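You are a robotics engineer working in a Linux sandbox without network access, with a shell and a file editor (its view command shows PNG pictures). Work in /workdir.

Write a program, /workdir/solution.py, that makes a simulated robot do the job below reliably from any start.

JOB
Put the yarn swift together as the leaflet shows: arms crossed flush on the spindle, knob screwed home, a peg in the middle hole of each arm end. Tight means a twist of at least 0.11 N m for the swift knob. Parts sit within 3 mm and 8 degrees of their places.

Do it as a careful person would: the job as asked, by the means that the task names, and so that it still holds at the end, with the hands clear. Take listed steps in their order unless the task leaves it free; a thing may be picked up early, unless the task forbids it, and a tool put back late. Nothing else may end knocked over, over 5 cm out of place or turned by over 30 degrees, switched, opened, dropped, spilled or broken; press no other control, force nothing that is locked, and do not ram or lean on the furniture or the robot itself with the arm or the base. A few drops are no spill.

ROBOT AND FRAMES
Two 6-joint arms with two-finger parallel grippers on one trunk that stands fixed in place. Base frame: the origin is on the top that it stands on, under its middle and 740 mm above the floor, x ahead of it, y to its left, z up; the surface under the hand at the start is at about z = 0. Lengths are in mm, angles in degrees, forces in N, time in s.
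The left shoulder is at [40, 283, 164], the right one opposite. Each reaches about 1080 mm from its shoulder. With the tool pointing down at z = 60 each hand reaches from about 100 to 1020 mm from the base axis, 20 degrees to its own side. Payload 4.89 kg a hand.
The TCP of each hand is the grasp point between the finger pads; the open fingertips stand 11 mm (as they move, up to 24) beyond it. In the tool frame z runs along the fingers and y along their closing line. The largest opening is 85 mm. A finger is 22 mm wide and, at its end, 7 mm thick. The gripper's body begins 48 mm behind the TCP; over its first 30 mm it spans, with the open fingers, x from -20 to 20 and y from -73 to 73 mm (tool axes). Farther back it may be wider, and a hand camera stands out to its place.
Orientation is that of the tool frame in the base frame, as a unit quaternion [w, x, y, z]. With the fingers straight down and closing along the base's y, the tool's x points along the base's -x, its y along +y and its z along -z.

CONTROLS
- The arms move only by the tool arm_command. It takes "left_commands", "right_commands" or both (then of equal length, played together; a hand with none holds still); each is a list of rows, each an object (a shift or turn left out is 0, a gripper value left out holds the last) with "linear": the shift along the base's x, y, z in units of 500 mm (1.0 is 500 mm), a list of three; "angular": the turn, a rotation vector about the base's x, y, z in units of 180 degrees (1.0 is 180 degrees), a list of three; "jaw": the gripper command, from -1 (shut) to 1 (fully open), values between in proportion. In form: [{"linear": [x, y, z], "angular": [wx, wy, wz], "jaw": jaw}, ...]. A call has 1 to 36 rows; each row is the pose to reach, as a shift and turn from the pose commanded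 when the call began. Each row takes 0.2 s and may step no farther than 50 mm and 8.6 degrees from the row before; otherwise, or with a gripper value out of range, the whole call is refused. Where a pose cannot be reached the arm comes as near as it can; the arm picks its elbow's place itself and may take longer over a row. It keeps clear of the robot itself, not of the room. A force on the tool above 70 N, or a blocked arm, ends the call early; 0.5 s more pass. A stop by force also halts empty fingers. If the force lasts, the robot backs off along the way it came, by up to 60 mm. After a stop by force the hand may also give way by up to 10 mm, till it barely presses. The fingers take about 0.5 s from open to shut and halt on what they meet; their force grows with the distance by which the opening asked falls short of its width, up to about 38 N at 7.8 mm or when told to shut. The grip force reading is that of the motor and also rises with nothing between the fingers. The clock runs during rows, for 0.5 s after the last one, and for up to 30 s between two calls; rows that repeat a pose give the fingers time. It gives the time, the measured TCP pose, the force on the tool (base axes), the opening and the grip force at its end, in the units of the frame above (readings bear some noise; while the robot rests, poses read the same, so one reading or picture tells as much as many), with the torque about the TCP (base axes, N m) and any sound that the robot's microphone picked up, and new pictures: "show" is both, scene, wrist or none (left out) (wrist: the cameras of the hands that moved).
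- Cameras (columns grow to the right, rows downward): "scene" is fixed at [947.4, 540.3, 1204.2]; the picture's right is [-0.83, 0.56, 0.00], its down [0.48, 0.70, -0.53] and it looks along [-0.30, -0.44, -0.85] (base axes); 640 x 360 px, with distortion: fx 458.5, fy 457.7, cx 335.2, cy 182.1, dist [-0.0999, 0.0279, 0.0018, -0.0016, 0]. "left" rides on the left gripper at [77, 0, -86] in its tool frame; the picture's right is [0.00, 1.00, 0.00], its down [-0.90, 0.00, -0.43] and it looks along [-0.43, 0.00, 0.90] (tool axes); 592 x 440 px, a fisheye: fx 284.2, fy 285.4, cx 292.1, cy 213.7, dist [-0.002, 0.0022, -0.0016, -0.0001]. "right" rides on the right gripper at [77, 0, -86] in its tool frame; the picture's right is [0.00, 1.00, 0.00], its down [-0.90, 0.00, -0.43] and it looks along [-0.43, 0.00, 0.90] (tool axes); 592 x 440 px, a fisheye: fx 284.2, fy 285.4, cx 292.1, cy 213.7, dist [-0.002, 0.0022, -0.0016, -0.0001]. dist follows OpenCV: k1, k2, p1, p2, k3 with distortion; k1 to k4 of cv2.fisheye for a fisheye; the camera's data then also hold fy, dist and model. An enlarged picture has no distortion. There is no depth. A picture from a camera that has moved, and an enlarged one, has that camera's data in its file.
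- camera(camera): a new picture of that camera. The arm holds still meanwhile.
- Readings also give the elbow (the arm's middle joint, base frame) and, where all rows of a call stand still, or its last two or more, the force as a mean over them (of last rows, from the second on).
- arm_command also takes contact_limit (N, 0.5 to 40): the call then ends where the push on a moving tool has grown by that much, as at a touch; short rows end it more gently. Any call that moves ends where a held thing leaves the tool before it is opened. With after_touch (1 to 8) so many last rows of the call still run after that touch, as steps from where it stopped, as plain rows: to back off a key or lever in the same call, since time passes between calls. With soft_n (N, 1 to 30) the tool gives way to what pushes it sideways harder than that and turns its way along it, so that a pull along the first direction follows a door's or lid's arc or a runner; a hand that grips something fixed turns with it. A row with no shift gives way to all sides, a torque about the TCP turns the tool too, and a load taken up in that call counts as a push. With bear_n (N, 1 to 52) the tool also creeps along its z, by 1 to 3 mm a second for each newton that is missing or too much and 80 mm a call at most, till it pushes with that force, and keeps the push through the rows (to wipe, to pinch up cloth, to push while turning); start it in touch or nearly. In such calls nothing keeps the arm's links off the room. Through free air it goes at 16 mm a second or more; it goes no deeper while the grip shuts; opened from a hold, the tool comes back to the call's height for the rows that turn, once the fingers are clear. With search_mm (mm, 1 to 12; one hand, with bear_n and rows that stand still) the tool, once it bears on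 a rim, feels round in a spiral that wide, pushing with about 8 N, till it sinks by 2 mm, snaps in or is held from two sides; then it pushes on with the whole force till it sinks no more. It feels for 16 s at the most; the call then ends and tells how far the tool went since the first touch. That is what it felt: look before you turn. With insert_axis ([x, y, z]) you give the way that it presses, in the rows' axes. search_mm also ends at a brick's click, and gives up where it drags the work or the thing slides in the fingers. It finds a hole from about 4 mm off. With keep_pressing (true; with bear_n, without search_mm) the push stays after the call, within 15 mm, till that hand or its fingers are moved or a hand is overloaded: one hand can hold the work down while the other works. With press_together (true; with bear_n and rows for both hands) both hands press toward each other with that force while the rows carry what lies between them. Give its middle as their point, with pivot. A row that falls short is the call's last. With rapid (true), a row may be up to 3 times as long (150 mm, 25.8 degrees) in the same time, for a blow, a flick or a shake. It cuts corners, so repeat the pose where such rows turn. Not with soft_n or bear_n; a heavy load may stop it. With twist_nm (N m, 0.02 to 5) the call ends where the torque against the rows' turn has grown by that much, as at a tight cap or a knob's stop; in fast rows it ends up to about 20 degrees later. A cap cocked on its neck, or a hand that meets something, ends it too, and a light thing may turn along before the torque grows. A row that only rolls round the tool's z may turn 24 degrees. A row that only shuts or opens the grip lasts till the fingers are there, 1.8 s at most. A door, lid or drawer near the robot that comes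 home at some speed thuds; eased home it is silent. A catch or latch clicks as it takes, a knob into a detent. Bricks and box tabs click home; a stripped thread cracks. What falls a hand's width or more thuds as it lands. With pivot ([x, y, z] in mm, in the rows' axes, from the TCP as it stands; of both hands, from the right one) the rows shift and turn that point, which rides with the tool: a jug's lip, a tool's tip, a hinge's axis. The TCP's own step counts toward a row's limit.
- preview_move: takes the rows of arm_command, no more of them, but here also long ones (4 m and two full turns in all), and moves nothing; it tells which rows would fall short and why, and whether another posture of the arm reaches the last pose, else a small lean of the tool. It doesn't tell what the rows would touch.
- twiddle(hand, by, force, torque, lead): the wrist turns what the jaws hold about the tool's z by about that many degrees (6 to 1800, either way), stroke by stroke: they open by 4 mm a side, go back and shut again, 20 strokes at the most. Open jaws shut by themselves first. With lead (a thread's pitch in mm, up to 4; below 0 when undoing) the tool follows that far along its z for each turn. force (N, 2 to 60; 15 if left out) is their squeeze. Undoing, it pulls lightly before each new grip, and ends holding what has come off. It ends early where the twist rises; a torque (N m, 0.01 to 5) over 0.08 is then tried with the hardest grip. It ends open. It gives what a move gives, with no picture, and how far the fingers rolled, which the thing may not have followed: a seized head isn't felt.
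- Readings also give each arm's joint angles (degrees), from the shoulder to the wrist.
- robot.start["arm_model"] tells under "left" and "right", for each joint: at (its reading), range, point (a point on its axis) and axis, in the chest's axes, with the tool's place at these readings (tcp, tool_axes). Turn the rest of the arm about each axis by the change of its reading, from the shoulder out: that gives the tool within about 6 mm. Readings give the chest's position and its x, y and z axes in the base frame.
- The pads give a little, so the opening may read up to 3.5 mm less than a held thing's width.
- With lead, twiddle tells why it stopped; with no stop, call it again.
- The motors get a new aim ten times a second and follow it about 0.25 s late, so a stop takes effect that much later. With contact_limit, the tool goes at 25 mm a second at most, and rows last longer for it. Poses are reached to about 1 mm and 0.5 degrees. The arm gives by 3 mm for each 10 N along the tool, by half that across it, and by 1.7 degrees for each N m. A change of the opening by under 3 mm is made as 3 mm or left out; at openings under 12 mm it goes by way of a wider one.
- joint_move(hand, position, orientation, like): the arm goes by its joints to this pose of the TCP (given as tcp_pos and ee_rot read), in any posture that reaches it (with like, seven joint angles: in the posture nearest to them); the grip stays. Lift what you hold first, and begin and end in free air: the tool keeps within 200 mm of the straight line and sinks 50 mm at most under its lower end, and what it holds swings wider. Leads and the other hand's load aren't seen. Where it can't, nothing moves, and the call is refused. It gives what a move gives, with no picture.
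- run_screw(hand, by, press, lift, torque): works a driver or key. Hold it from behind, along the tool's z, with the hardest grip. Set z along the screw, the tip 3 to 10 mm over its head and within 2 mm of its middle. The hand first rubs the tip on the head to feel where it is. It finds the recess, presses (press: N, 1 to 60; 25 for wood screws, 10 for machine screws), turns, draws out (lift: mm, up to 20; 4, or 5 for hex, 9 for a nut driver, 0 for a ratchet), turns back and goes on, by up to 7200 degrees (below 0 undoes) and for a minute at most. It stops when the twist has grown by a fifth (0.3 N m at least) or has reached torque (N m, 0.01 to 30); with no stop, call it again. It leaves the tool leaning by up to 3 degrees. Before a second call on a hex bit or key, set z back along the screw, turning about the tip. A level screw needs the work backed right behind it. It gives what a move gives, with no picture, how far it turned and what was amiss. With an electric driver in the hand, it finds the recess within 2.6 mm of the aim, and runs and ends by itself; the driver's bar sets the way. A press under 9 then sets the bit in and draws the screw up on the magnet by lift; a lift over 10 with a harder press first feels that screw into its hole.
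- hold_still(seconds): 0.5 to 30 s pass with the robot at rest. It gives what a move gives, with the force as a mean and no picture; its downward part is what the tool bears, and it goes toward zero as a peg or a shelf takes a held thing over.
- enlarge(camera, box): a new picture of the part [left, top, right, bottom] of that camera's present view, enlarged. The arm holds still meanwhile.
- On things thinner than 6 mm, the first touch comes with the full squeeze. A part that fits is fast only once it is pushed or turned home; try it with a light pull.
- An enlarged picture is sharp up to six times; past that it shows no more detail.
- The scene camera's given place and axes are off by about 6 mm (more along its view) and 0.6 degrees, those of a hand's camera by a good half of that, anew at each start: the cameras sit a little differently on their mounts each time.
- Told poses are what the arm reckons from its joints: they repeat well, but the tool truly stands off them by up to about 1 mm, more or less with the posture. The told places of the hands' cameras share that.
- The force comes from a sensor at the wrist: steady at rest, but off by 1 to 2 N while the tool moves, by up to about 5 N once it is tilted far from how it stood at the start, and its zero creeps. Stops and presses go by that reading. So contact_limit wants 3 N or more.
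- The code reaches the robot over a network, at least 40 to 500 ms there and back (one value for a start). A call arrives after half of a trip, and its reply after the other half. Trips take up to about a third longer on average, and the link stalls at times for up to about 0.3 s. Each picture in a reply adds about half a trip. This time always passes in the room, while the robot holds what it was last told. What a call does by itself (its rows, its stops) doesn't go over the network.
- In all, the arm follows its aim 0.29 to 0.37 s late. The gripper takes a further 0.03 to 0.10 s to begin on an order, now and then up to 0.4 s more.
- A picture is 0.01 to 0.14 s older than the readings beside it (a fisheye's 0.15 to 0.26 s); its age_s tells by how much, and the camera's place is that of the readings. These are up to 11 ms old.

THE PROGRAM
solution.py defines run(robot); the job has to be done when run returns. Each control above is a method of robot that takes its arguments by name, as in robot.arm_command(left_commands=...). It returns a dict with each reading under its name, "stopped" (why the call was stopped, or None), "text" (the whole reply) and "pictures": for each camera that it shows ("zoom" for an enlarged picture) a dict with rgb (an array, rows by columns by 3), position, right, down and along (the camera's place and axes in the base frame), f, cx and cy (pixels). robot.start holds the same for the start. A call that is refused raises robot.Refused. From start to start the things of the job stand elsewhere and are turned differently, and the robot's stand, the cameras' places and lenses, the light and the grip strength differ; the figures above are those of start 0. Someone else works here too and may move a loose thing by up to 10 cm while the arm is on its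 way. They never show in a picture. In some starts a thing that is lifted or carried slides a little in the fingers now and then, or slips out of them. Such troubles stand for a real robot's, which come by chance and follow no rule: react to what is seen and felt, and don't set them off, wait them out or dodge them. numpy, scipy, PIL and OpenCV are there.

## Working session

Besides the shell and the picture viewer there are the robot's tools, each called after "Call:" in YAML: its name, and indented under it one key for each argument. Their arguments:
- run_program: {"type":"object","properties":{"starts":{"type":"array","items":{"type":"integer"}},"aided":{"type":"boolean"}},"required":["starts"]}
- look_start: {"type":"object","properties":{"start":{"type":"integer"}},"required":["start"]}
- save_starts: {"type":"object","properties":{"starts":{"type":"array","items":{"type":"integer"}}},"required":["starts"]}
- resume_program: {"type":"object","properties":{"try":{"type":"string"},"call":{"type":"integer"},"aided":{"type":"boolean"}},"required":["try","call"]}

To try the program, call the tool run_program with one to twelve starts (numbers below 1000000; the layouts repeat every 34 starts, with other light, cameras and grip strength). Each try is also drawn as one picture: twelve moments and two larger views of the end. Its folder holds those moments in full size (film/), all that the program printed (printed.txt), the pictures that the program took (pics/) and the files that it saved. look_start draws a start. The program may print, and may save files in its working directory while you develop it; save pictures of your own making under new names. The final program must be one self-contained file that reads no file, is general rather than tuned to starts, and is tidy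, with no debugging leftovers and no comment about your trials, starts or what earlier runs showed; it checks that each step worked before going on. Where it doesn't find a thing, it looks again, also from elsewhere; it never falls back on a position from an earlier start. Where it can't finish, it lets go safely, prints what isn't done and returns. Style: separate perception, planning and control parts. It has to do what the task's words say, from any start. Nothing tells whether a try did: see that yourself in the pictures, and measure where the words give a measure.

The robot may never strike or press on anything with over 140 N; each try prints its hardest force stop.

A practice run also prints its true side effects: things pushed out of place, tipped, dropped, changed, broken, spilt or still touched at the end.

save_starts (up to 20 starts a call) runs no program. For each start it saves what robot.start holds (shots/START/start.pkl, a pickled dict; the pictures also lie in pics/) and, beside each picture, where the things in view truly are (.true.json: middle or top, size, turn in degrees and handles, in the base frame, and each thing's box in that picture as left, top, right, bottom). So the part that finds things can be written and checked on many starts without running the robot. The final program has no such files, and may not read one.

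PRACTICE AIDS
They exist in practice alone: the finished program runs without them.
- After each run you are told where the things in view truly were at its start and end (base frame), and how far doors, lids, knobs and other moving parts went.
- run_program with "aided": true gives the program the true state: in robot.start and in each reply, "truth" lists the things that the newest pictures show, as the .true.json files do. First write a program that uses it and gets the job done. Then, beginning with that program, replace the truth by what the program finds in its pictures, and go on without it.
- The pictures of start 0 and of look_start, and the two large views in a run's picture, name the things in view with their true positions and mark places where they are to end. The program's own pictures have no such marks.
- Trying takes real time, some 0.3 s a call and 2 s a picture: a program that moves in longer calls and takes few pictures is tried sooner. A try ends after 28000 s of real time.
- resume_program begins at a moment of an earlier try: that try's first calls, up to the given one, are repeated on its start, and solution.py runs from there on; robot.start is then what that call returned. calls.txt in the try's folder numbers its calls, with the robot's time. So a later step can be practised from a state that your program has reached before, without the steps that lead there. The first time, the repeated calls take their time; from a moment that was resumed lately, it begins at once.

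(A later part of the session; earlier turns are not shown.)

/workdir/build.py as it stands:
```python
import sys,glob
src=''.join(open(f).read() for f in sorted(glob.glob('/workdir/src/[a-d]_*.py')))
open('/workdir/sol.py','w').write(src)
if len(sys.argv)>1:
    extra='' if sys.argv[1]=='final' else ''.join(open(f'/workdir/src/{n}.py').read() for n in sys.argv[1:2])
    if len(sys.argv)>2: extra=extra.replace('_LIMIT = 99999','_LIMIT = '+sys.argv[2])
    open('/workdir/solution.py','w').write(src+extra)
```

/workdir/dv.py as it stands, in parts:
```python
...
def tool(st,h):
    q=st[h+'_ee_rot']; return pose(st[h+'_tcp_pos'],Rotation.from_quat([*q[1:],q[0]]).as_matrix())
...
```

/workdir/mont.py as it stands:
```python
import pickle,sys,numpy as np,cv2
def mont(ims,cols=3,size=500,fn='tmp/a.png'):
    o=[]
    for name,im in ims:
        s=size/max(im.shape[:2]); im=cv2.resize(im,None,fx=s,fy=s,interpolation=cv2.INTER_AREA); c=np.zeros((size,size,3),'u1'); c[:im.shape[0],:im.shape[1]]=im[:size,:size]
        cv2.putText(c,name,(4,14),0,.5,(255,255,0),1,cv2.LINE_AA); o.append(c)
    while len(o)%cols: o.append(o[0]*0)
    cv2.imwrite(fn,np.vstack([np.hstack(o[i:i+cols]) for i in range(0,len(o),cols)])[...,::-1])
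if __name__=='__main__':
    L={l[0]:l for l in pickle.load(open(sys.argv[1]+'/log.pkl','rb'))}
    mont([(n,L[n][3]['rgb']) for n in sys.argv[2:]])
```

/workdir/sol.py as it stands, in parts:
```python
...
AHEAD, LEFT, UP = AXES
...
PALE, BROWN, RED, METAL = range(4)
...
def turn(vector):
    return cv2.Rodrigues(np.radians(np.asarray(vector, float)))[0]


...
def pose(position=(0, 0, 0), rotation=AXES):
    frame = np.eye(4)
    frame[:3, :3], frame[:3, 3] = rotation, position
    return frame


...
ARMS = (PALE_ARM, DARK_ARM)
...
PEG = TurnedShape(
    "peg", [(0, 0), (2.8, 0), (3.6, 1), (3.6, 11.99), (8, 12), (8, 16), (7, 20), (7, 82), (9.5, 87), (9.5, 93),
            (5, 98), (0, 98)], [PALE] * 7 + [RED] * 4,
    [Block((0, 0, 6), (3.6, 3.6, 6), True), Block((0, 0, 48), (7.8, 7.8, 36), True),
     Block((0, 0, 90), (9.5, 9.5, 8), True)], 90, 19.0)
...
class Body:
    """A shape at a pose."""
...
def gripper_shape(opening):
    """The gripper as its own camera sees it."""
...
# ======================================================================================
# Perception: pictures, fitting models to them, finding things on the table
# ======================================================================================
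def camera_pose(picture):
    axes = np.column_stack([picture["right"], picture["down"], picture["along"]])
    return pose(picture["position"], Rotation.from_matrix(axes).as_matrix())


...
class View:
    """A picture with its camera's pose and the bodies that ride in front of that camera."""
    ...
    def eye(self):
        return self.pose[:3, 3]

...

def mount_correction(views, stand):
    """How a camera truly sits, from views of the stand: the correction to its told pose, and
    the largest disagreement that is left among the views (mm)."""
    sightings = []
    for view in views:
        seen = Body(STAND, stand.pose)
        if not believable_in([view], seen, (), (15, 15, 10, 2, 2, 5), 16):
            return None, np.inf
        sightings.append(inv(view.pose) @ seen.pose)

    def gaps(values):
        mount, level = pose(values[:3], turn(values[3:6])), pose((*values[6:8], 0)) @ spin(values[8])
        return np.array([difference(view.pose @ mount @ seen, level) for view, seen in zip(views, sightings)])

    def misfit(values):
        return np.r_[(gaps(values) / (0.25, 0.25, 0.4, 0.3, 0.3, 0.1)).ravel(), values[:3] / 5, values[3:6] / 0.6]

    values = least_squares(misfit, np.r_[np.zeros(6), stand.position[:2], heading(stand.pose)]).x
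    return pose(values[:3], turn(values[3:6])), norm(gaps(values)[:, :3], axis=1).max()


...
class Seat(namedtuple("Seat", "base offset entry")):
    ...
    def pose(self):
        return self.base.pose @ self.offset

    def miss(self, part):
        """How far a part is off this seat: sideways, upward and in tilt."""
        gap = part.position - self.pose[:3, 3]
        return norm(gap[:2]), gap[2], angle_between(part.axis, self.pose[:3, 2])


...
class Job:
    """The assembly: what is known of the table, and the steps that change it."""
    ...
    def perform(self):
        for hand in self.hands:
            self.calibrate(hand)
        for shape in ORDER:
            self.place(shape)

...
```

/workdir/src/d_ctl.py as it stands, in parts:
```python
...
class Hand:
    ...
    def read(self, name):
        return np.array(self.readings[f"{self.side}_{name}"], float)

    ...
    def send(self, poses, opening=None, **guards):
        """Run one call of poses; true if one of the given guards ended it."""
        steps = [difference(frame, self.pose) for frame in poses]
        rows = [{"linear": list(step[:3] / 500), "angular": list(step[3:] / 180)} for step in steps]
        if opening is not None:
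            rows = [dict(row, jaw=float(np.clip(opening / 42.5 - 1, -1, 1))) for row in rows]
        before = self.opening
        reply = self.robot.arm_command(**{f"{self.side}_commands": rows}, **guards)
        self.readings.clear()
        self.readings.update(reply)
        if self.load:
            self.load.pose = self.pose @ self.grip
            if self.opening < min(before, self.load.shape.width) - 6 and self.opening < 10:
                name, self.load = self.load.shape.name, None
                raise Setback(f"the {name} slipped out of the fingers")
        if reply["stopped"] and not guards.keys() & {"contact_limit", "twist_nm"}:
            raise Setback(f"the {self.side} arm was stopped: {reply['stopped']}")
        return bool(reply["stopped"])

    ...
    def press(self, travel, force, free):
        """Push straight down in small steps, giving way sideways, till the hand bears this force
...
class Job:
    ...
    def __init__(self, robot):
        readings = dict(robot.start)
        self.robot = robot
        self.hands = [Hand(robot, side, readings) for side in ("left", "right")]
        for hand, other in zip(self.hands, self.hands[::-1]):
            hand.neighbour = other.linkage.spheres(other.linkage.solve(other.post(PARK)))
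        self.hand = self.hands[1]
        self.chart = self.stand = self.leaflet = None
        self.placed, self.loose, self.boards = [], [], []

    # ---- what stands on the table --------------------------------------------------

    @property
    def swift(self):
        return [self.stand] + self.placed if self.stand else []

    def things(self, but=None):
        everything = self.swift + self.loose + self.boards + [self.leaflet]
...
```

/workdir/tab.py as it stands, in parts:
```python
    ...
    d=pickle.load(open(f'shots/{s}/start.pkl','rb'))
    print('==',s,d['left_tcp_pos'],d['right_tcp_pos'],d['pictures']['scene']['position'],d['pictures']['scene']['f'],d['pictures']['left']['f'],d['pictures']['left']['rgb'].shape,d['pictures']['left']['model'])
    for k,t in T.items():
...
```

```bash
cd /workdir; python3 - <<'E'
import pickle
L=pickle.load(open('runs/016_start3/rec.pkl','rb'))
for i in (48,50,51,62,64,81,82):
    n,k,r=L[i]
    print(i,n,[(t) for t in r.get('truth',[]) if 'pale' in str(t) or 'stand' in str(t)])
import numpy as np
prev=0
for i,(n,k,r) in enumerate(L[1:],1):
    rows=len(k.get('left_commands',k.get('right_commands',[])))
    print(i,n[:3],rows,round(r['real']-prev,1),end=' | '); prev=r['real']
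E
ls runs/016_start3/pics | tail -30
```

```text
48 enlarge [{'name': 'swift stand', 'centre': [529.0, -106.0, 31.0], 'size': [220.0, 220.0, 62.0], 'yaw': -133.0, 'tilt': 0, 'foot_top_z': [0.0, 62.0]}, {'name': 'pale arm', 'centre': [527.0, -107.0, 89.0], 'size': [360.0, 28.0, 18.0], 'yaw': -43.0, 'tilt': 1, 'foot_top_z': [78.0, 100.0]}]
50 enlarge [{'name': 'swift stand', 'centre': [529.0, -106.0, 31.0], 'size': [220.0, 220.0, 62.0], 'yaw': -133.0, 'tilt': 0, 'foot_top_z': [0.0, 62.0]}, {'name': 'pale arm', 'centre': [529.0, -106.0, 75.0], 'size': [360.0, 28.0, 18.0], 'yaw': -43.0, 'tilt': 1, 'foot_top_z': [64.0, 86.0]}]
51 arm_command [{'name': 'swift stand', 'centre': [529.0, -106.0, 31.0], 'size': [220.0, 220.0, 62.0], 'yaw': -133.0, 'tilt': 0, 'foot_top_z': [0.0, 62.0]}, {'name': 'pale arm', 'centre': [528.0, -105.0, 75.0], 'size': [360.0, 28.0, 18.0], 'yaw': -43.0, 'tilt': 0, 'foot_top_z': [66.0, 84.0]}]
62 enlarge [{'name': 'swift stand', 'centre': [528.0, -106.0, 31.0], 'size': [220.0, 220.0, 62.0], 'yaw': -133.0, 'tilt': 0, 'foot_top_z': [0.0, 62.0]}, {'name': 'pale arm', 'centre': [528.0, -105.0, 72.0], 'size': [360.0, 28.0, 18.0], 'yaw': -43.0, 'tilt': 0, 'foot_top_z': [63.0, 81.0]}]
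64 enlarge [{'name': 'swift stand', 'centre': [528.0, -106.0, 31.0], 'size': [220.0, 220.0, 62.0], 'yaw': -133.0, 'tilt': 0, 'foot_top_z': [0.0, 62.0]}, {'name': 'pale arm', 'centre': [528.0, -106.0, 75.0], 'size': [360.0, 28.0, 18.0], 'yaw': -43.0, 'tilt': 1, 'foot_top_z': [64.0, 86.0]}]
81 arm_command [{'name': 'swift stand', 'centre': [528.0, -106.0, 31.0], 'size': [220.0, 220.0, 62.0], 'yaw': -133.0, 'tilt': 0, 'foot_top_z': [0.0, 62.0]}, {'name': 'pale arm', 'centre': [529.0, -106.0, 41.0], 'size': [360.0, 28.0, 18.0], 'yaw': -43.0, 'tilt': 0, 'foot_top_z': [32.0, 50.0]}]
82 arm_command [{'name': 'swift stand', 'centre': [528.0, -106.0, 31.0], 'size': [220.0, 220.0, 62.0], 'yaw': -133.0, 'tilt': 0, 'foot_top_z': [0.0, 62.0]}, {'name': 'pale arm', 'centre': [529.0, -106.0, 41.0], 'size': [360.0, 28.0, 18.0], 'yaw': -43.0, 'tilt': 0, 'foot_top_z': [32.0, 50.0]}]
1 arm 15 2.3 | 2 arm 7 1.3 | 3 cam 0 1.2 | 4 arm 9 1.6 | 5 cam 0 0.9 | 6 arm 11 5.5 | 7 enl 0 1.0 | 8 arm 16 2.6 | 9 enl 0 0.7 | 10 arm 23 4.0 | 11 arm 5 1.5 | 12 enl 0 0.8 | 13 arm 16 2.9 | 14 enl 0 0.9 | 15 arm 21 5.2 | 16 arm 12 3.2 | 17 cam 0 1.1 | 18 arm 9 2.6 | 19 cam 0 1.2 | 20 arm 10 6.5 | 21 enl 0 0.9 | 22 arm 16 4.2 | 23 enl 0 0.9 | 24 arm 23 5.7 | 25 arm 5 1.9 | 26 enl 0 0.8 | 27 arm 16 3.6 | 28 enl 0 1.2 | 29 arm 12 3.6 | 30 cam 0 1.0 | 31 arm 9 2.6 | 32 cam 0 1.1 | 33 arm 10 7.1 | 34 enl 0 1.1 | 35 arm 7 2.6 | 36 enl 0 0.8 | 37 arm 7 3.5 | 38 enl 0 1.1 | 39 arm 3 1.6 | 40 arm 12 3.1 | 41 enl 0 0.9 | 42 arm 3 1.6 | 43 arm 3 2.9 | 44 arm 7 3.7 | 45 enl 0 1.0 | 46 arm 26 10.8 | 47 cam 0 1.3 | 48 enl 0 1.3 | 49 arm 4 2.9 | 50 enl 0 0.9 | 51 arm 3 2.4 | 52 arm 3 1.9 | 53 arm 3 2.2 | 54 arm 3 2.1 | 55 arm 3 2.1 | 56 arm 3 2.2 | 57 arm 3 2.5 | 58 arm 3 2.3 | 59 arm 3 2.4 | 60 arm 3 2.4 | 61 arm 6 3.4 | 62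 enl 0 1.2 | 63 arm 3 2.7 | 64 enl 0 0.9 | 65 arm 3 2.7 | 66 arm 3 2.2 | 67 arm 3 2.2 | 68 arm 3 2.4 | 69 arm 3 2.1 | 70 arm 3 2.0 | 71 arm 3 2.1 | 72 arm 3 1.9 | 73 arm 3 2.2 | 74 arm 3 2.1 | 75 arm 3 2.3 | 76 arm 3 2.3 | 77 arm 3 2.1 | 78 arm 3 2.5 | 79 arm 3 2.3 | 80 arm 3 2.5 | 81 arm 3 2.7 | 82 arm 3 2.3 | 030_zoom.json
030_zoom.png
034_zoom.json
034_zoom.png
037_zoom.json
037_zoom.png
039_right.json
039_right.png
042_right.json
042_right.png
045_zoom.json
045_zoom.png
047_zoom.json
047_zoom.png
050_zoom.json
050_zoom.png
053_zoom.json
053_zoom.png
058_zoom.json
058_zoom.png
061_right.json
061_right.png
062_zoom.json
062_zoom.png
064_zoom.json
064_zoom.png
079_zoom.json
079_zoom.png
081_zoom.json
081_zoom.png
```

```bash
cd /workdir; awk 'NR>=575{printf "%s:%s%s ", $1,int($2),substr($4,1,1)}' runs/015_start2/calls.txt; nproc; free -g; df -h . | tail -1
```

```text
575:869a 576:871a 577:872a 578:874a 579:877a 580:879a 581:882a 582:883c 583:885a 584:886c 585:891a 586:891e 587:893a 588:894e 589:897a 590:897e 591:899a 592:902a 593:902e 594:904a 595:905a 596:908a 597:908e 598:913a 599:913c 600:913e 601:915a 602:916e 603:917a 604:919a 605:920a 606:922a 607:923a 608:925a 609:926a 610:927e 611:928a 612:929e 613:930a 614:932a 615:933a 616:935a 617:936a 618:938a 619:939a 620:941a 621:942e 622:943a 623:944e 624:945a 625:947a 626:948a 627:950a 628:951a 629:953a 630:954a 631:956a 632:956e 633:958a 634:958e 635:960a 636:962a 637:963a 638:965a 639:966a 640:968a 641:969a 642:971a 643:972a 644:974a 645:975a 646:978a 647:978e 648:980a 649:980e 650:982a 651:983a 652:985a 653:986a 654:988a 655:989a 656:991a 657:992a 658:994a 659:995a 660:996a 661:998a 662:999a 663:1001a 664:1002a 665:1004a 666:1006a 667:1008a 668:1008e 669:1013a 670:1016a 671:1017c 672:1020a 673:1020c 674:1025a 675:1025e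 676:1028a 677:1028e 678:1038a 679:1038e 680:1039a 681:1043a 682:1043e 683:1045a 684:1046a 685:1048a 686:1049e 687:1056a 688:1061a 689:1061c 690:1062e 691:1064a 692:1066a 693:1066e 694:1068a 695:1070a 696:1071a 697:1073a 698:1074a 699:1075a 700:1077a 701:1078a 702:1080a 703:1082a 704:1089a 705:1094a 706:1096a 707:1098a 708:1103a 709:1108a 710:1110a 711:1110e 712:1112a 713:1114a 714:1115a 715:1121a 716:1125a 717:1128a 718:1129a 719:1134a 720:1139a 721:1142a 722:1142e 723:1143a 724:1145a 725:1147a 726:1153a 727:1159a 728:1161a 729:1163a 730:1168a 731:1173a 732:1175a 733:1175e 734:1177a 735:1179a 736:1184a 737:1189a 738:1191a 739:1193a 740:1198a 741:1203a 742:1205a 743:1205e 744:1207a 745:1209a 746:1210a 747:1216a 748:1221a 749:1223a 750:1226a 751:1230a 752:1235a 753:1238a 754:1238e 755:1240a 756:1241a 757:1243a 758:1251a 759:1257a 760:1259a 761:1261a 762:1266a 763:1271a 764:1273a 765:1273e 766:1275a 767:1277a 768:1283a 769:1284a 770:1286a 771:1286e 772:1288a 773:1289a 774:1291a 775:1293a 776:1294a 777:1296a 778:1298a 779:1299a 780:1301a 781:1303a 782:1304a 783:1306a 784:1308a 785:1310a 786:1311a 787:1313a 788:1314a 789:1317a 790:1317e 791:1320a 792:1320c 793:1323a 794:1323c 795:1329a 796:1329e 797:1331a 798:1332e 799:1336a 800:1336e 801:1338a 802:1341a 803:1341e 804:1343a 805:1344a 806:1347a 807:1347e 808:1352a 809:1353c 810:1353e 811:1355a 812:1357a 813:1357e 814:1359a 815:1359e 816:1361a 817:1362a 818:1364a 819:1365a 820:1367a 821:1368a 822:1370a 823:1371a 824:1373a 825:1374a 826:1376a 827:1377a 828:1379a 829:1380a 830:1382a 831:1383a 832:1385a 833:1387a 834:1387e 835:1391a 836:1391c 837:1394a 838:1394c 839:1400a 840:1400e 841:1403a 842:1403e 843:1406a 844:1406e 845:1408a 846:1411a 847:1411e 848:1413a 849:1415a 850:1417a 851:1417e 852:1422a 853:1422c 854:1423e 855:1425a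 856:1425e 857:1427a 858:1429a 859:1430a 860:1432a 861:1433a 862:1435a 863:1436a 864:1437a 865:1439a 866:1440a 867:1442a 868:1443a 869:1445a 870:1446a 871:1448a 872:1450a 873:1450e 874:1454a 875:1454c 876:1457a 877:1458c 878:1464a 879:1464e 880:1467a 881:1467e 882:1470a 883:1470e 884:1472a 885:1475a 886:1475e 887:1477a 888:1479a 889:1481a 890:1481e 891:1485a 892:1486c 893:1486e 894:1488a 895:1490a 896:1490e 897:1492a 898:1492e 899:1494a 900:1494e 901:1496a 902:1496e 903:1498a 904:1499a 905:1501a 906:1502a 907:1504a 908:1505a 909:1507a 910:1508a 911:1510a 912:1511a 913:1513a 914:1514a 915:1516a 916:1518a 917:1518e 918:1522a 919:1522c 920:1525a 921:1525c 922:1533a 923:1534e 924:1536a 925:1536e 926:1539a 927:1539e 928:1541a 929:1544a 930:1545e 931:1546a 932:1548a 933:1550a 934:1551e 935:1555a 936:1555c 937:1556e 938:1558a 939:1558e 940:1560a 941:1560e 942:1562a 943:1562e 944:1564a 945:1564e 946:1566a 947:1567a 948:1569a 949:1570a 950:1572a 951:1573a 952:1575a 953:1576a 954:1578a 955:1579a 956:1581a 957:1582a 958:1584a 959:1585a 960:1587a 961:1589a 962:1589e 963:1592a 964:1596a 2
               total        used        free      shared  buff/cache   available
Mem:               3           0           3           0           0           3
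Swap:              0           0           0
/dev/vda        252G  2.0G   80G   3% /
```

```bash
cd /workdir; python3 - <<'E'
s=open('src/d_ctl.py').read()
s=s.replace('''        hand = self.hand
        height = seat.miss(hand.load)[1]
        hand.press(height + (7 if hand.load.shape is PEG else 2), force, free)
        return seat.miss(hand.load)[1] < (3 if hand.load.shape is PEG else 1.5)
''','''        hand = self.hand
        if hand.load.shape in ARMS:
            for _ in range(2):
                hand.send([hand.pose] * 3, bear_n=force + 2, search_mm=2.5, insert_axis=list(-UP))
                if seat.miss(hand.load)[1] < 1.5:
                    return True
            return False
        height = seat.miss(hand.load)[1]
        hand.press(height + (7 if hand.load.shape is PEG else 2), force, free)
        return seat.miss(hand.load)[1] < (3 if hand.load.shape is PEG else 1.5)
''')
s=s.replace('{"contact_limit", "twist_nm"}','{"contact_limit", "twist_nm", "bear_n"}')
open('src/d_ctl.py','w').write(s)
s=open('src/hook.py').read()
s=s.replace("_LIMIT = 99999\n","_LIMIT = 99999\nnp.set_printoptions(suppress=True)\n")
s=s.replace("l[:200]","l[:400]")
open('src/hook.py','w').write(s)
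E
python3 build.py hook 100
```

```text
(no output)
```

Call:
run_program:
  starts: [3,5,6,10]

```text
start 3: the program ran to its end; ended at 226 s after 100 calls; force stops 0; side effects: none; picture: runs/017_start3/film.png
truly, at the start (base frame, mm): swift stand middle [529.0, -106.0, 31.0], turned -133.0 degrees; pale arm middle [493.0, -384.0, 27.0], turned -172.0 degrees; dark arm middle [502.0, -487.0, 27.0], turned -6.0 degrees; swift peg middle [428.0, 176.0, 55.0], turned 75.0 degrees; swift peg middle [448.0, 254.0, 55.0], turned 75.0 degrees; swift peg middle [500.0, 157.0, 55.0], turned 75.0 degrees; swift peg middle [521.0, 235.0, 55.0], turned 75.0 degrees; swift knob middle [635.0, 237.0, 30.0], turned 3.0 degrees; swift peg board middle [510.0, 196.0, 9.0], turned 75.0 degrees; swift arm board middle [498.0, -419.0, 9.0], turned 98.0 degrees; swift leaflet middle [175.0, -20.0, 133.0], turned 87.0 degrees
truly, at the end (base frame, mm): swift stand middle [528.0, -106.0, 31.0], turned -133.0 degrees; pale arm middle [528.0, -106.0, 41.0], turned -43.0 degrees; dark arm middle [502.0, -487.0, 27.0], turned -6.0 degrees; swift peg middle [428.0, 176.0, 55.0], turned 75.0 degrees; swift peg middle [448.0, 254.0, 55.0], turned 75.0 degrees; swift peg middle [500.0, 157.0, 55.0], turned 75.0 degrees; swift peg middle [521.0, 235.0, 55.0], turned 75.0 degrees; swift knob middle [635.0, 237.0, 30.0], turned 3.0 degrees; swift arm board middle [498.0, -419.0, 9.0], turned 98.0 degrees
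limit
real 316s cpu 38s calls 101

start 5: the program ran to its end; ended at 230 s after 100 calls; force stops 0; side effects: swift leaflet is still touched; picture: runs/017_start5/film.png
truly, at the start (base frame, mm): swift stand middle [538.0, -43.0, 31.0], turned 14.0 degrees; pale arm middle [501.0, -263.0, 27.0], turned -177.0 degrees; dark arm middle [505.0, -333.0, 27.0], turned -177.0 degrees; swift peg middle [426.0, 218.0, 55.0], turned 90.0 degrees; swift peg middle [427.0, 298.0, 55.0], turned 90.0 degrees; swift peg middle [501.0, 218.0, 55.0], turned 90.0 degrees; swift peg middle [502.0, 298.0, 55.0], turned 90.0 degrees; swift knob middle [577.0, 321.0, 30.0], turned 56.0 degrees; swift peg board middle [501.0, 258.0, 9.0], turned 90.0 degrees; swift arm board middle [503.0, -298.0, 9.0], turned 93.0 degrees; swift leaflet middle [205.0, 37.0, 133.0], turned 99.0 degrees
truly, at the end (base frame, mm): swift stand middle [536.0, -41.0, 31.0], turned 13.0 degrees; pale arm middle [536.0, -41.0, 41.0], turned -165.0 degrees; dark arm middle [536.0, -41.0, 41.0], turned 105.0 degrees; swift peg middle [426.0, 218.0, 55.0], turned 90.0 degrees; swift peg middle [427.0, 298.0, 55.0], turned 90.0 degrees; swift peg middle [501.0, 218.0, 55.0], turned 90.0 degrees; swift peg middle [502.0, 298.0, 55.0], turned 90.0 degrees; swift knob middle [577.0, 321.0, 30.0], turned 56.0 degrees; swift peg board middle [501.0, 258.0, 9.0], turned 90.0 degrees
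limit
real 349s cpu 34s calls 101

start 6: the program ran to its end; ended at 209 s after 100 calls; force stops 0; side effects: none; picture: runs/017_start6/film.png
truly, at the start (base frame, mm): swift stand middle [496.0, 7.0, 31.0], turned -99.0 degrees; pale arm middle [510.0, -300.0, 27.0], turned 174.0 degrees; dark arm middle [503.0, -369.0, 27.0], turned 174.0 degrees; swift peg middle [437.0, 213.0, 55.0], turned 107.0 degrees; swift peg middle [413.0, 289.0, 55.0], turned 107.0 degrees; swift peg middle [509.0, 235.0, 55.0], turned 107.0 degrees; swift peg middle [485.0, 311.0, 55.0], turned 107.0 degrees; swift knob middle [583.0, 330.0, 30.0], turned -74.0 degrees; swift peg board middle [497.0, 273.0, 9.0], turned 107.0 degrees; swift arm board middle [507.0, -335.0, 9.0], turned 84.0 degrees; swift leaflet middle [217.0, 24.0, 133.0], turned 94.0 degrees
truly, at the end (base frame, mm): swift stand middle [493.0, 7.0, 31.0], turned -100.0 degrees; pale arm middle [493.0, 7.0, 41.0], turned 169.0 degrees; dark arm middle [493.0, 7.0, 41.0], turned -102.0 degrees; swift peg middle [437.0, 213.0, 55.0], turned 107.0 degrees; swift peg middle [413.0, 289.0, 55.0], turned 107.0 degrees; swift peg middle [509.0, 235.0, 55.0], turned 107.0 degrees; swift peg middle [485.0, 311.0, 55.0], turned 107.0 degrees; swift knob middle [583.0, 330.0, 30.0], turned -74.0 degrees; swift leaflet middle [217.0, 24.0, 133.0], turned 94.0 degrees
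dark arm: the stand is not in sight
knob: the stand is not in sight
limit
real 322s cpu 16s calls 101

start 10: the program ran to its end; ended at 240 s after 100 calls; force stops 0; side effects: none; picture: runs/017_start10/film.png
truly, at the start (base frame, mm): swift stand middle [466.0, -79.0, 31.0], turned -163.0 degrees; pale arm middle [514.0, -397.0, 27.0], turned -179.0 degrees; dark arm middle [515.0, -467.0, 27.0], turned -179.0 degrees; swift peg middle [432.0, 156.0, 55.0], turned 85.0 degrees; swift peg middle [438.0, 236.0, 55.0], turned 85.0 degrees; swift peg middle [506.0, 150.0, 55.0], turned 85.0 degrees; swift peg middle [513.0, 230.0, 55.0], turned 85.0 degrees; swift knob middle [586.0, 253.0, 30.0], turned 97.0 degrees; swift peg board middle [510.0, 190.0, 9.0], turned 85.0 degrees; swift arm board middle [515.0, -432.0, 9.0], turned 91.0 degrees; swift leaflet middle [182.0, -16.0, 133.0], turned 84.0 degrees
truly, at the end (base frame, mm): swift stand middle [466.0, -79.0, 31.0], turned -163.0 degrees; pale arm middle [514.0, -397.0, 27.0], turned -179.0 degrees; dark arm middle [515.0, -467.0, 27.0], turned -179.0 degrees; swift peg middle [432.0, 156.0, 55.0], turned 85.0 degrees; swift peg middle [438.0, 236.0, 55.0], turned 85.0 degrees; swift peg middle [506.0, 150.0, 55.0], turned 85.0 degrees; swift peg middle [513.0, 230.0, 55.0], turned 85.0 degrees; swift knob middle [586.0, 253.0, 30.0], turned 97.0 degrees; swift arm board middle [515.0, -432.0, 9.0], turned 91.0 degrees
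pale arm: no pale arm was found
pale arm: no pale arm was found
limit
real 344s cpu 70s calls 101
```

```bash
cd /workdir; for d in runs/017*; do echo == $d; grep -A4 -E '^> drive|^!' $d/trace.txt | grep -v -E '^(--|> )' | cut -c1-420; done
```

```text
== runs/017_start10
! mount: no pale arm was found
#65 t156.0 r n11 [560.3, -240.0, 359.7] j6=5.5 F[-0.26, 0.23, 0.37] T[0.06, -0.05, 0.0] w85.1 g0.1 
! mount: no pale arm was found
== runs/017_start3
#52 t108.1 r n3 [505.1, -84.5, 59.7] j6=-114.3 F[-0.89, -0.09, 3.63] T[-0.03, -0.01, 0.0] w28.1 g30.1 ['the right tool went since the first touch: [-1.0, -0.5, -19.0]', 'stopped in row 3 (right hand): it sank and bears again, or is held from two sides; the commanded pose is now the measured one']
  drive: True miss [0.41 0.3  0.34]
#53 t109.4 r n3 [505.2, -84.3, 60.6] j6=-114.3 F[-0.32, -0.14, -0.54] T[0.03, -0.04, -0.01] w28.1 g30.0 
#54 t111.0 r n3 [505.2, -84.3, 60.6] j6=-114.3 F[-0.32, -0.15, 0.41] T[0.04, -0.05, 0.0] w39.3 g0.0 
== runs/017_start5
#52 t119.8 r n3 [566.0, -33.8, 58.3] j6=10.6 F[-1.65, -0.23, 5.52] T[-0.06, -0.06, 0.08] w28.1 g22.9 ['the right tool went since the first touch: [-1.6, 2.3, -1.4]']
  drive: True miss [ 3.07 -1.14  0.58]
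#53 t121.4 r n3 [566.0, -33.8, 58.3] j6=10.6 F[-3.99, -4.34, 2.26] T[0.01, -0.1, 0.08] w28.1 g22.8 
#54 t122.8 r n3 [566.4, -33.3, 58.3] j6=10.6 F[-1.72, -1.84, -0.06] T[-0.03, -0.06, 0.03] w28.1 g23.1 
#81 t173.2 r n3 [543.8, -71.8, 60.1] j6=98.4 F[-0.96, 0.14, 2.59] T[-0.13, 0.11, 0.0] w28.1 g22.9 ['the right tool went since the first touch: [-0.1, 0.3, -8.2]', 'stopped in row 3 (right hand): it sank and bears again, or is held from two sides; the commanded pose is now the measured one']
  drive: True miss [ 0.54 -0.04  0.14]
#82 t174.6 r n3 [543.6, -71.8, 60.8] j6=98.4 F[0.39, 0.95, -0.69] T[-0.17, 0.05, 0.01] w28.1 g22.5 
#83 t176.3 r n3 [543.6, -71.8, 60.8] j6=98.4 F[0.46, 0.85, 0.15] T[-0.11, 0.09, 0.01] w39.2 g0.0 
== runs/017_start6
#52 t112.1 r n3 [524.6, 3.0, 59.9] j6=38.8 F[-0.29, -0.47, 3.65] T[-0.02, 0.03, 0.01] w28.0 g30.7 ['the right tool went since the first touch: [-1.5, 0.0, -18.9]', 'stopped in row 3 (right hand): it sank and bears again, or is held from two sides; the commanded pose is now the measured one']
  drive: True miss [0.97 0.18 0.16]
#53 t113.5 r n3 [524.8, 2.8, 60.8] j6=38.8 F[0.01, 0.08, -0.9] T[0.0, 0.0, 0.01] w28.0 g30.8 
#54 t115.2 r n3 [524.8, 2.8, 60.7] j6=38.8 F[0.08, 0.05, 0.07] T[0.0, 0.0, 0.01] w39.2 g0.1 
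! survey: the stand is not in sight
! mount: the stand is not in sight
#61 t127.7 r n7 [560.1, -240.1, 359.9] j6=5.1 F[0.29, -0.05, -0.24] T[-0.01, -0.07, 0.0] w39.2 g0.2 
#90 t189.9 r n3 [499.0, 39.5, 61.1] j6=-43.7 F[-0.04, -0.81, 6.43] T[0.11, 0.02, -0.09] w28.0 g31.1 ['the right tool went since the first touch: [-0.8, 1.1, -0.8]']
  drive: True miss [ 2.71 -0.67  0.52]
#91 t191.4 r n3 [499.2, 38.2, 61.1] j6=-43.8 F[-1.25, 3.71, 1.89] T[0.09, 0.06, -0.07] w28.0 g30.5 
#92 t192.8 r n3 [499.2, 38.0, 61.1] j6=-43.8 F[-0.36, 3.02, -0.2] T[0.08, -0.03, -0.04] w28.0 g30.5 
! survey: the stand is not in sight
! mount: the stand is not in sight
```

```bash
cd /workdir; cat > rp.py <<'E'
"""offline replay of a recorded run: job = upto(run, N) gives the Job just after call N"""
import glob, pickle, os
from dv import *
def load(run):
    L=pickle.load(open(f'runs/{run}/rec.pkl','rb'))
    files=sorted(glob.glob(f'runs/{run}/pics/*.png'))
    k=0; files=[f for f in files if not os.path.basename(f).startswith('000')]
    for i,(n,kw,r) in enumerate(L):
        if isinstance(r,dict) and r.get('pictures'):
            for c,p in r['pictures'].items():
                if i==0:
                    g=glob.glob(f'runs/{run}/pics/000_{c}.png'); p['file']=g[0] if g else None
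                else: p['file']=files[k]; k+=1; assert c in p['file'],(c,p['file'])
    return L
def pic(L,i,c=None):
    P=L[i][2]['pictures']; p=P[c] if c else next(iter(P.values()))
    if p['rgb'] is None and p['file']: p['rgb']=cv2.imread(p['file'])[...,::-1].copy()
    return p
class Stop(BaseException): pass
class Replay:
    replay=True
    class Refused(Exception): pass
    def __init__(s,L,N):
        s.L,s.N,s.i=L,N,0; s.start=L[0][2]
        for c,p in s.start['pictures'].items():
            pic(L,0,c)
            if p['rgb'] is None: p['rgb']=np.zeros((440,592,3),'u1')
    def __getattr__(s,name):
        def call(**k):
            s.i+=1
            if s.i>s.N or s.i>=len(s.L): raise Stop
            n,kw,r=s.L[s.i]
            if n!=name: print('diverged at',s.i,n,name); raise Stop
            if isinstance(r,str): raise s.Refused(r)
            if r.get('pictures'): pic(s.L,s.i)
            return r
        return call
def upto(run,N):
    L=load(run); job=Job(Replay(L,N)); job.L=L
    try: job.perform()
    except Stop: pass
    return job
def state(L,i):
    while 'left_tcp_pos' not in L[i][2]: i-=1
    return L[i][2]
def mounts(run):
    out=[]
    for l in open(f'runs/{run}/trace.txt'):
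        if 'mount_correction' in l and 'None' not in l:
            v=np.array(l[l.index('[')+1:l.index(']')].split(),float); out.append(pose(v[:3],turn(v[3:])))
    return dict(zip(('left','right'),out))
def view(run,L,i):
    h=L[i][1]['camera']; st=state(L,i); p=pic(L,i)
    return View(p,camera_pose(p)@mounts(run).get(h,np.eye(4)),[Body(gripper_shape(st[h+'_width']),tool(st,h))])
def show(L,idx,cols=3,size=420): mont([(str(i),pic(L,i)['rgb']) for i in idx],cols,size)
E
awk '/> mount/{p=1} p' runs/017_start10/trace.txt | head -40 | cut -c1-250; echo; awk '/> mount dark/{p=1} p' runs/017_start3/trace.txt | grep -v '^#.*n[0-9]' | cut -c1-250 | head -60
```

```text
> mount pale arm
> survey 
#29 t64.4 r n19 [329.4, -244.8, 649.5] j6=8.1 F[-0.74, -0.33, 0.55] T[-0.02, 0.01, -0.01] w85.1 g0.0 
#30 t67.5 l n12 [465.0, 235.0, 400.4] j6=7.0 F[0.42, -0.46, -0.7] T[0.04, 0.0, 0.0] w85.1 g0.0 
#31 camera
#32 t70.0 l n9 [465.2, 49.9, 400.5] j6=28.1 F[0.02, -0.44, -0.34] T[-0.05, 0.04, 0.0] w85.1 g0.0 
#33 camera
  fit: standx1 [466.3  -80.07  -0.05] h16.8 t[-0. -0.] o0.99 e1.00 n607
  fit: pale armx1 [ 514.78 -400.41   24.89] h1.8 t[ 0.  -0.4] o0.87 e0.98 n1088
  fit: dark armx1 [705.75 326.24  58.07] h-90.2 t[-0.5  0. ] o0.28 e0.41 n919
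  survey: stand [466 -80   0]; pale arm [ 515 -400   25]; dark arm [706 326  58]; knob [588 255  15]; peg [437 236   8]; peg [512 230   8]; peg [431 156   6]; peg [506 150   7]; board [508 188   0]; leaflet [276 -32   0]
#34 t75.6 l n13 [330.3, 245.1, 649.2] j6=8.3 F[-0.53, 0.08, -0.07] T[0.05, 0.02, -0.01] w85.1 g0.1 
#35 t79.7 r n17 [540.4, -345.4, 205.6] j6=-7.4 F[0.23, -0.52, -0.07] T[0.1, -0.03, 0.0] w85.1 g0.1 
#36 enlarge
#37 t81.9 r n7 [539.3, -455.7, 204.6] j6=-20.2 F[0.03, -0.33, -0.15] T[-0.01, -0.01, 0.0] w85.1 g0.2 
#38 enlarge
  fit: pale armx1 [ 512.98 -397.7    27.72] h1.2 t[0. 0.] o0.38 e0.88 n909
  best: pale arm [ 512.3  -397.66   30.69] h1.3 t[7.5 0.5] o0.48 e0.73 n907
> survey 
#39 t91.6 r n18 [330.3, -245.1, 649.7] j6=8.2 F[-0.85, 0.15, 0.42] T[0.05, 0.0, 0.0] w85.1 g0.0 
#40 t94.9 l n13 [419.3, 129.7, 330.1] j6=22.4 F[0.65, -0.56, -0.34] T[0.02, 0.03, 0.02] w85.1 g0.1 
#41 camera
#42 t97.5 l n9 [560.8, 240.4, 360.4] j6=4.9 F[0.01, -0.34, 0.11] T[0.05, -0.04, 0.0] w85.1 g0.1 
#43 camera
  fit: standx1 [466.53 -79.97  -0.1 ] h16.8 t[ 0. -0.] o0.93 e0.99 n564
  fit: pale armx1 [ 514.54 -385.39   28.24] h-3.2 t[0.  0.2] o0.49 e0.89 n832
  fit: dark armx1 [542.23 518.45  20.91] h0.3 t[-0.   0.4] o0.31 e0.45 n1170
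  survey: stand [467 -80   0]; pale arm [ 515 -385   28]; dark arm [542 518  21]; knob [585 254  18]; peg [506 150   6]; peg [437 235   8]; peg [432 155   7]; peg [513 229   7]; board [508 190   0]; leaflet [296 -24   0]
#44 t103.1 l n14 [329.7, 244.8, 649.6] j6=8.1 F[-0.68, -0.14, 0.06] T[0.02, 0.05, 0.01] w85.1 g0.1 
#45 t107.2 r n17 [539.5, -374.8, 205.3] j6=-10.6 F[0.75, -0.23, 0.04] T[0.04, 0.0, 0.01] w85.1 g0.1 
#46 enlarge
#47 t109.4 r n7 [538.9, -485.9, 205.0] j6=-24.1 F[0.06, -0.49, 0.24] T[-0.01, 0.02, 0.0] w85.1 g0.1 
#48 enlarge
  fit: pale armx1 [ 513.05 -398.13   27.46] h1.2 t[-0.  0.] o0.23 e0.88 n944
  best: pale arm [ 512.75 -398.63   29.3 ] h1.2 t[3.2 0. ] o0.34 e0.80 n935
> survey 
#49 t118.7 r n13 [465.3, -235.0, 400.1] j6=7.3 F[-0.23, 0.13, -0.01] T[0.05, 0.01, -0.02] w85.1 g0.1 
#50 camera
#51 t121.3 r n9 [464.8, -49.8, 400.1] j6=28.1 F[0.08, 0.38, 0.1] T[0.07, 0.04, -0.01] w85.1 g0.1 
#52 camera

> mount dark arm
> survey 
#59 camera
#61 camera
  fit: standx2 [ 527.82 -106.19   -0.03] h47.3 t[0. 0.] o0.97 e0.95 n1590
  fit: standx2 [ 522.92 -102.1     0.01] h137.2 t[-0.  0.] o0.24 e0.47 n1558
  fit: standx2 [ 527.91 -106.12   -0.03] h-132.7 t[0. 0.] o0.97 e0.95 n1589
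  fit: standx2 [ 522.84 -102.06    0.01] h-42.9 t[-0.  0.] o0.24 e0.46 n1554
  fit: dark armx1 [ 712.34 -271.51   51.46] h-89.4 t[0.2 0. ] o0.36 e0.46 n1062
  survey: stand [ 528 -106    0]; pale arm [ 528 -106   41]; dark arm [ 712 -272   51]; knob [635 237  16]; peg [520 234   7]; peg [427 175   7]; peg [500 156   7]; peg [448 253   7]; board [508 195   0]; board [ 497 -408    0]; leaflet [300 -16   0]
#64 enlarge
#66 enlarge
  fit: dark armx1 [ 711.02 -263.68   57.16] h-89.3 t[0.7 0. ] o0.03 e0.33 n887
  best: dark arm [ 710.44 -266.2    57.11] h-89.3 t[-0.3 50.5] o0.00 e0.42 n826
> survey 
#69 camera
#71 camera
  fit: standx2 [ 528.06 -106.3    -0.05] h47.3 t[0. 0.] o0.95 e0.97 n1560
  fit: standx2 [517.07 -95.63  -0.02] h136.8 t[-0.  0.] o0.19 e0.47 n1540
  fit: standx2 [ 528.08 -106.25   -0.05] h-132.7 t[0. 0.] o0.95 e0.97 n1555
  fit: standx2 [516.89 -95.44  -0.02] h-43.1 t[-0.  0.] o0.18 e0.46 n1537
  fit: dark armx1 [427.47 504.97  31.76] h2.6 t[-0.1  2.7] o0.22 e0.41 n1011
  survey: stand [ 528 -106    0]; pale arm [ 528 -106   41]; dark arm [427 505  32]; knob [637 236  15]; peg [447 254   7]; peg [427 176   6]; peg [499 157   6]; peg [520 234   7]; board [509 195   0]; leaflet [300 -16   0]
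#73 enlarge
#75 enlarge
  fit: dark armx1 [439.06 504.77  28.99] h8.1 t[0.1 1. ] o0.04 e0.23 n860
  best: dark arm [441.79 507.2   30.18] h7.4 t[98.4 12.6] o0.02 e0.20 n469
> survey 
#78 camera
#80 camera
  fit: standx2 [ 527.38 -106.83    0.02] h47.1 t[-0. -0.] o0.97 e0.98 n1644
  fit: standx2 [ 526.99 -107.16   -0.01] h137.0 t[-0. -0.] o0.41 e0.43 n1663
  fit: standx2 [ 527.42 -106.78    0.02] h-133.0 t[-0. -0.] o0.97 e0.98 n1646
  fit: standx2 [ 526.97 -107.12   -0.01] h-43.0 t[-0. -0.] o0.41 e0.44 n1670
  fit: dark armx1 [712.04  84.44  56.87] h-88.5 t[1.4 0. ] o0.38 e0.45 n897
  survey: stand [ 527 -107    0]; pale arm [ 527 -107   41]; dark arm [712  84  57]; knob [639 241  12]; peg [521 238   3]; peg [447 255   6]; peg [426 178   3]; peg [501 158   4]; board [508 190   0]; board [ 497 -415    0]; leaflet [300 -16   0]
#83 enlarge
#85 enlarge
  fit: dark armx1 [709.21  90.88  62.78] h-81.5 t[-0.4 -0.1] o0.05 e0.26 n904
  best: dark arm [720.51  91.71  65.97] h-88.4 t[   2.4 -101.5] o0.27 e0.72 n743
> survey 
#88 camera
#90 camera
  fit: standx2 [ 527.36 -106.72    0.04] h47.1 t[-0.  0.] o0.95 e0.97 n1403
  fit: standx2 [ 528.63 -102.35    0.04] h136.8 t[-0. -0.] o0.31 e0.41 n1389
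  fit: standx2 [ 527.42 -106.64    0.04] h-132.9 t[-0.  0.] o0.95 e0.97 n1404
  fit: standx2 [ 528.54 -102.25    0.03] h-43.2 t[-0.  0.] o0.32 e0.42 n1391
  fit: dark armx1 [ 501.8  -488.21   26.43] h-6.0 t[0.  0.2] o0.91 e0.99 n1149
  survey: stand [ 527 -107    0]; pale arm [ 527 -107   41]; dark arm [ 502 -488   26]; knob [635 236  18]; peg [521 237   6]; peg [499 155   8]; peg [429 186  -7]; board [508 189   0]; board [ 497 -415    0]; leaflet [300 -16   0]
#92 enlarge
#94 enlarge
  fit: dark armx1 [ 501.53 -487.05   27.59] h-5.9 t[ 0. -0.] o0.99 e0.95 n698
  best: dark arm [ 501.54 -487.05   27.55] h-5.9 t[ 0.7 -0.1] o0.99 e0.95 n698
> pick dark arm
  plan_grasp: right [ 532.3 -490.5   46.1] [array([ 1., -0.,  0.]), np.float64(-6.0)] direct True
#96 enlarge
  fit: dark armx1 [ 501.44 -486.7    27.64] h-5.9 t[ 0.7 -0.1] o0.96 e0.98 n214
#99 enlarge
  fit: dark armx1 [ 501.5  -486.75   27.65] h-5.9 t[ 0.6 -0. ] o0.96 e0.98 n208
```

```bash
cd /workdir; python3 - <<'E'
from rp import *
L=load('017_start10'); M=load('017_start3'); K=load('017_start6')
mont([('10:31',pic(L,31)['rgb']),('10:36',pic(L,36)['rgb']),('10:38',pic(L,38)['rgb']),('3:59',pic(M,59)['rgb']),('3:61',pic(M,61)['rgb']),('3:80',pic(M,80)['rgb']),('6:58',pic(K,58)['rgb']),('6:60',pic(K,60)['rgb'])],3,500)
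E
```

```text
(no output)
```

View /workdir/tmp/a.png

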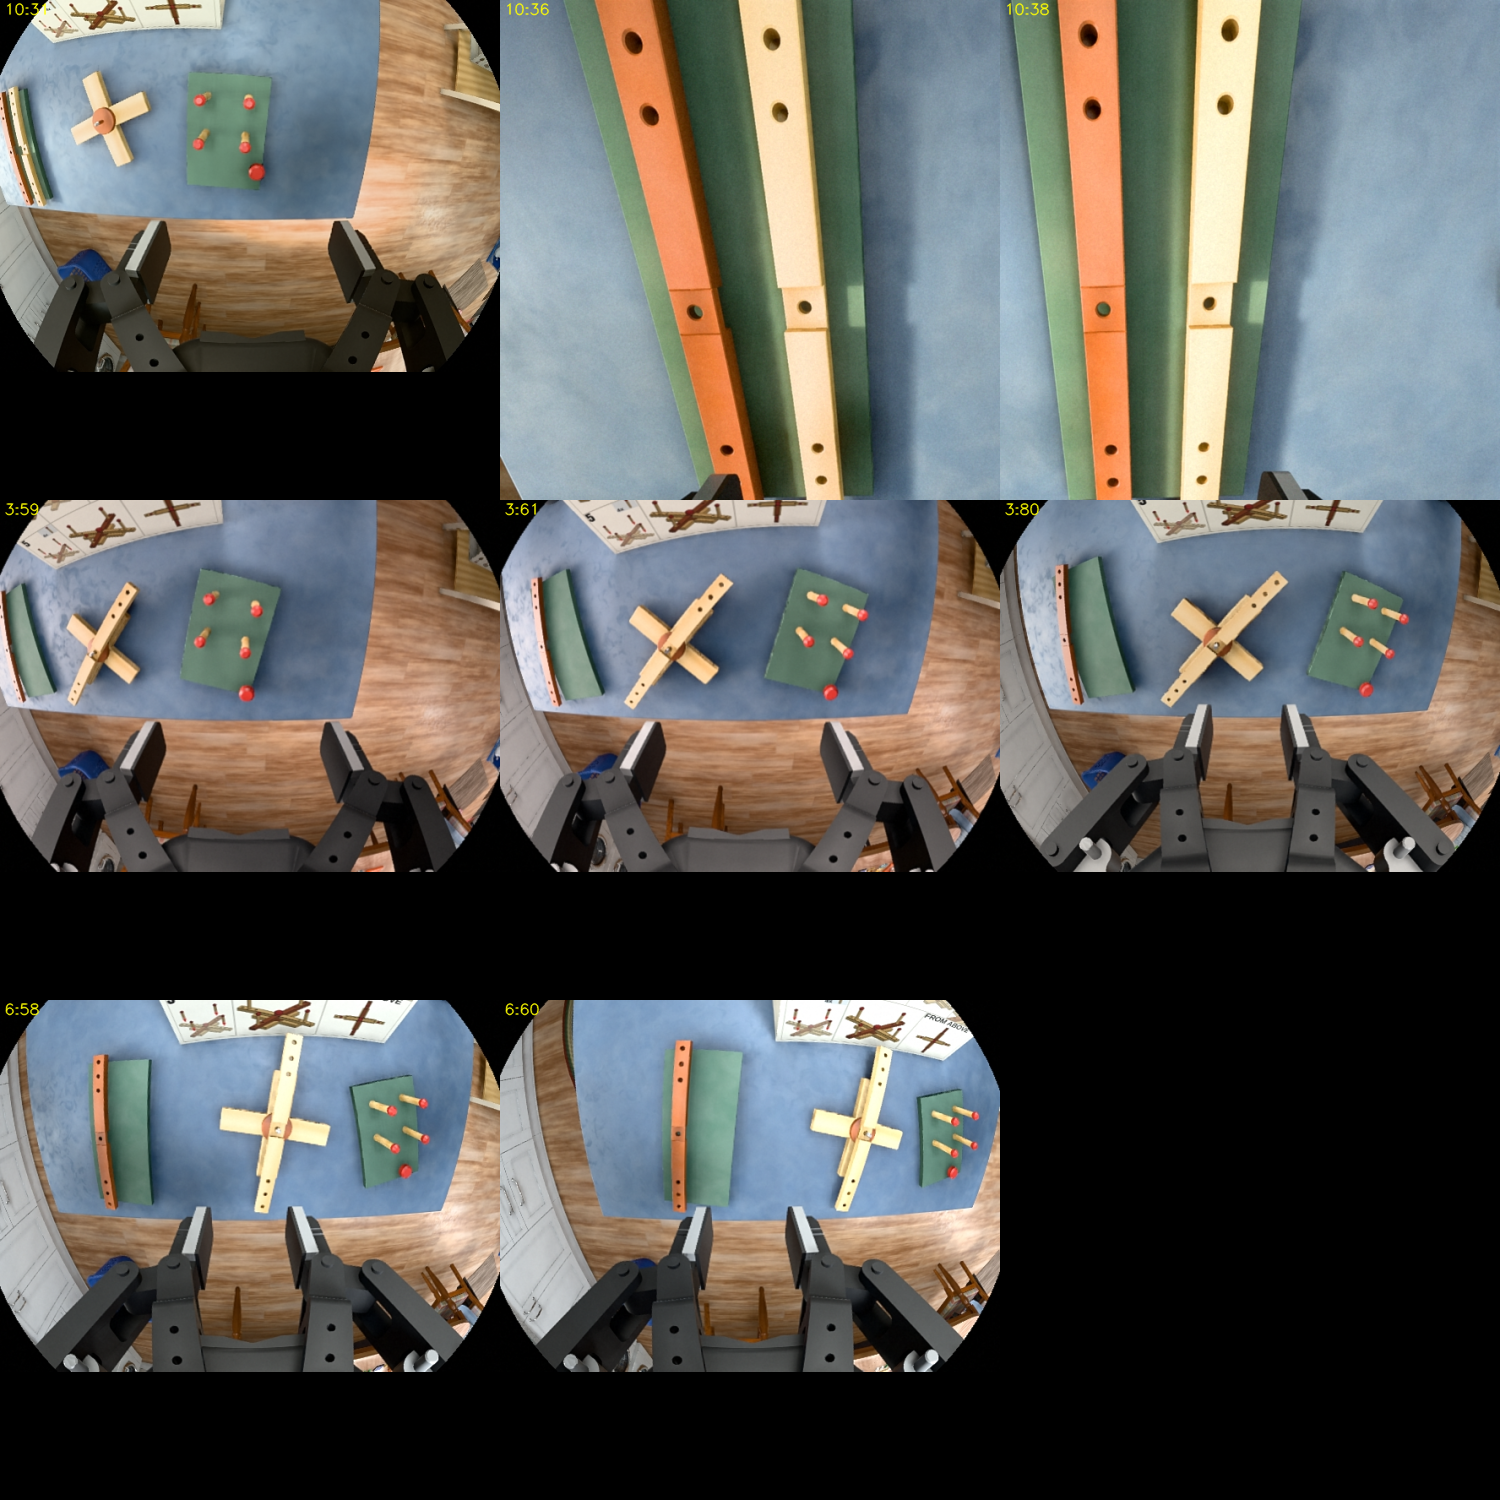

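```bash
cd /workdir; python3 - <<'E'
from rp import *
L=load('017_start10'); K=load('017_start6'); M=load('017_start3')
ims=[]
for run,LL,i in (('017_start10',L,36),('017_start10',L,46),('017_start6',K,58)):
    v=view(run,LL,i); k=v.likeness
    ims+=[(str(i),v.picture['rgb']),('warm',(np.dstack([k[BROWN],k[PALE],k['blue']])*255).astype('u1'))]
    hsv=cv2.cvtColor(cv2.GaussianBlur(v.picture['rgb'].astype('f4')/255,(0,0),1.5),cv2.COLOR_RGB2HSV)
    if i==36:
        for x in range(100,480,14): print(x,hsv[250,x].round(2),end=';')
        print()
    if i==58:
        for x in range(250,400,10): print(x,hsv[150,x].round(2),end=';')
mont(ims,4,400)
E
```

```text
100 [205.14   0.18   0.73];114 [204.3    0.19   0.7 ];128 [204.3    0.19   0.68];142 [195.43   0.15   0.64];156 [106.23   0.23   0.62];170 [101.77   0.23   0.57];184 [20.48  0.59  0.97];198 [19.97  0.57  0.97];212 [19.73  0.58  0.97];226 [20.93  0.59  0.96];240 [28.65  0.94  0.34];254 [120.83   0.28   0.25];268 [123.71   0.27   0.3 ];282 [125.24   0.23   0.36];296 [109.02   0.23   0.39];310 [87.53  0.27  0.54];324 [34.86  0.23  0.99];338 [35.06  0.23  1.  ];352 [35.67  0.26  0.99];366 [34.21  0.28  0.99];380 [79.02  0.38  0.29];394 [119.71   0.26   0.32];408 [134.6    0.29   0.37];422 [138.66   0.29   0.39];436 [206.82   0.31   0.36];450 [206.67   0.29   0.42];464 [207.11   0.28   0.49];478 [207.62   0.26   0.52];
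250 [212.     0.34   0.73];260 [66.38  0.06  0.75];270 [49.47  0.23  0.99];280 [51.35  0.21  1.  ];290 [54.09  0.19  1.  ];300 [54.26  0.19  1.  ];310 [25.85  0.43  0.96];320 [32.8   0.4   0.95];330 [39.53  0.32  0.88];340 [19.86  0.48  0.79];350 [44.82  0.31  1.  ];360 [47.1  0.3  1. ];370 [47.62  0.29  1.  ];380 [49.15  0.27  0.99];390 [88.16  0.06  0.75];
```

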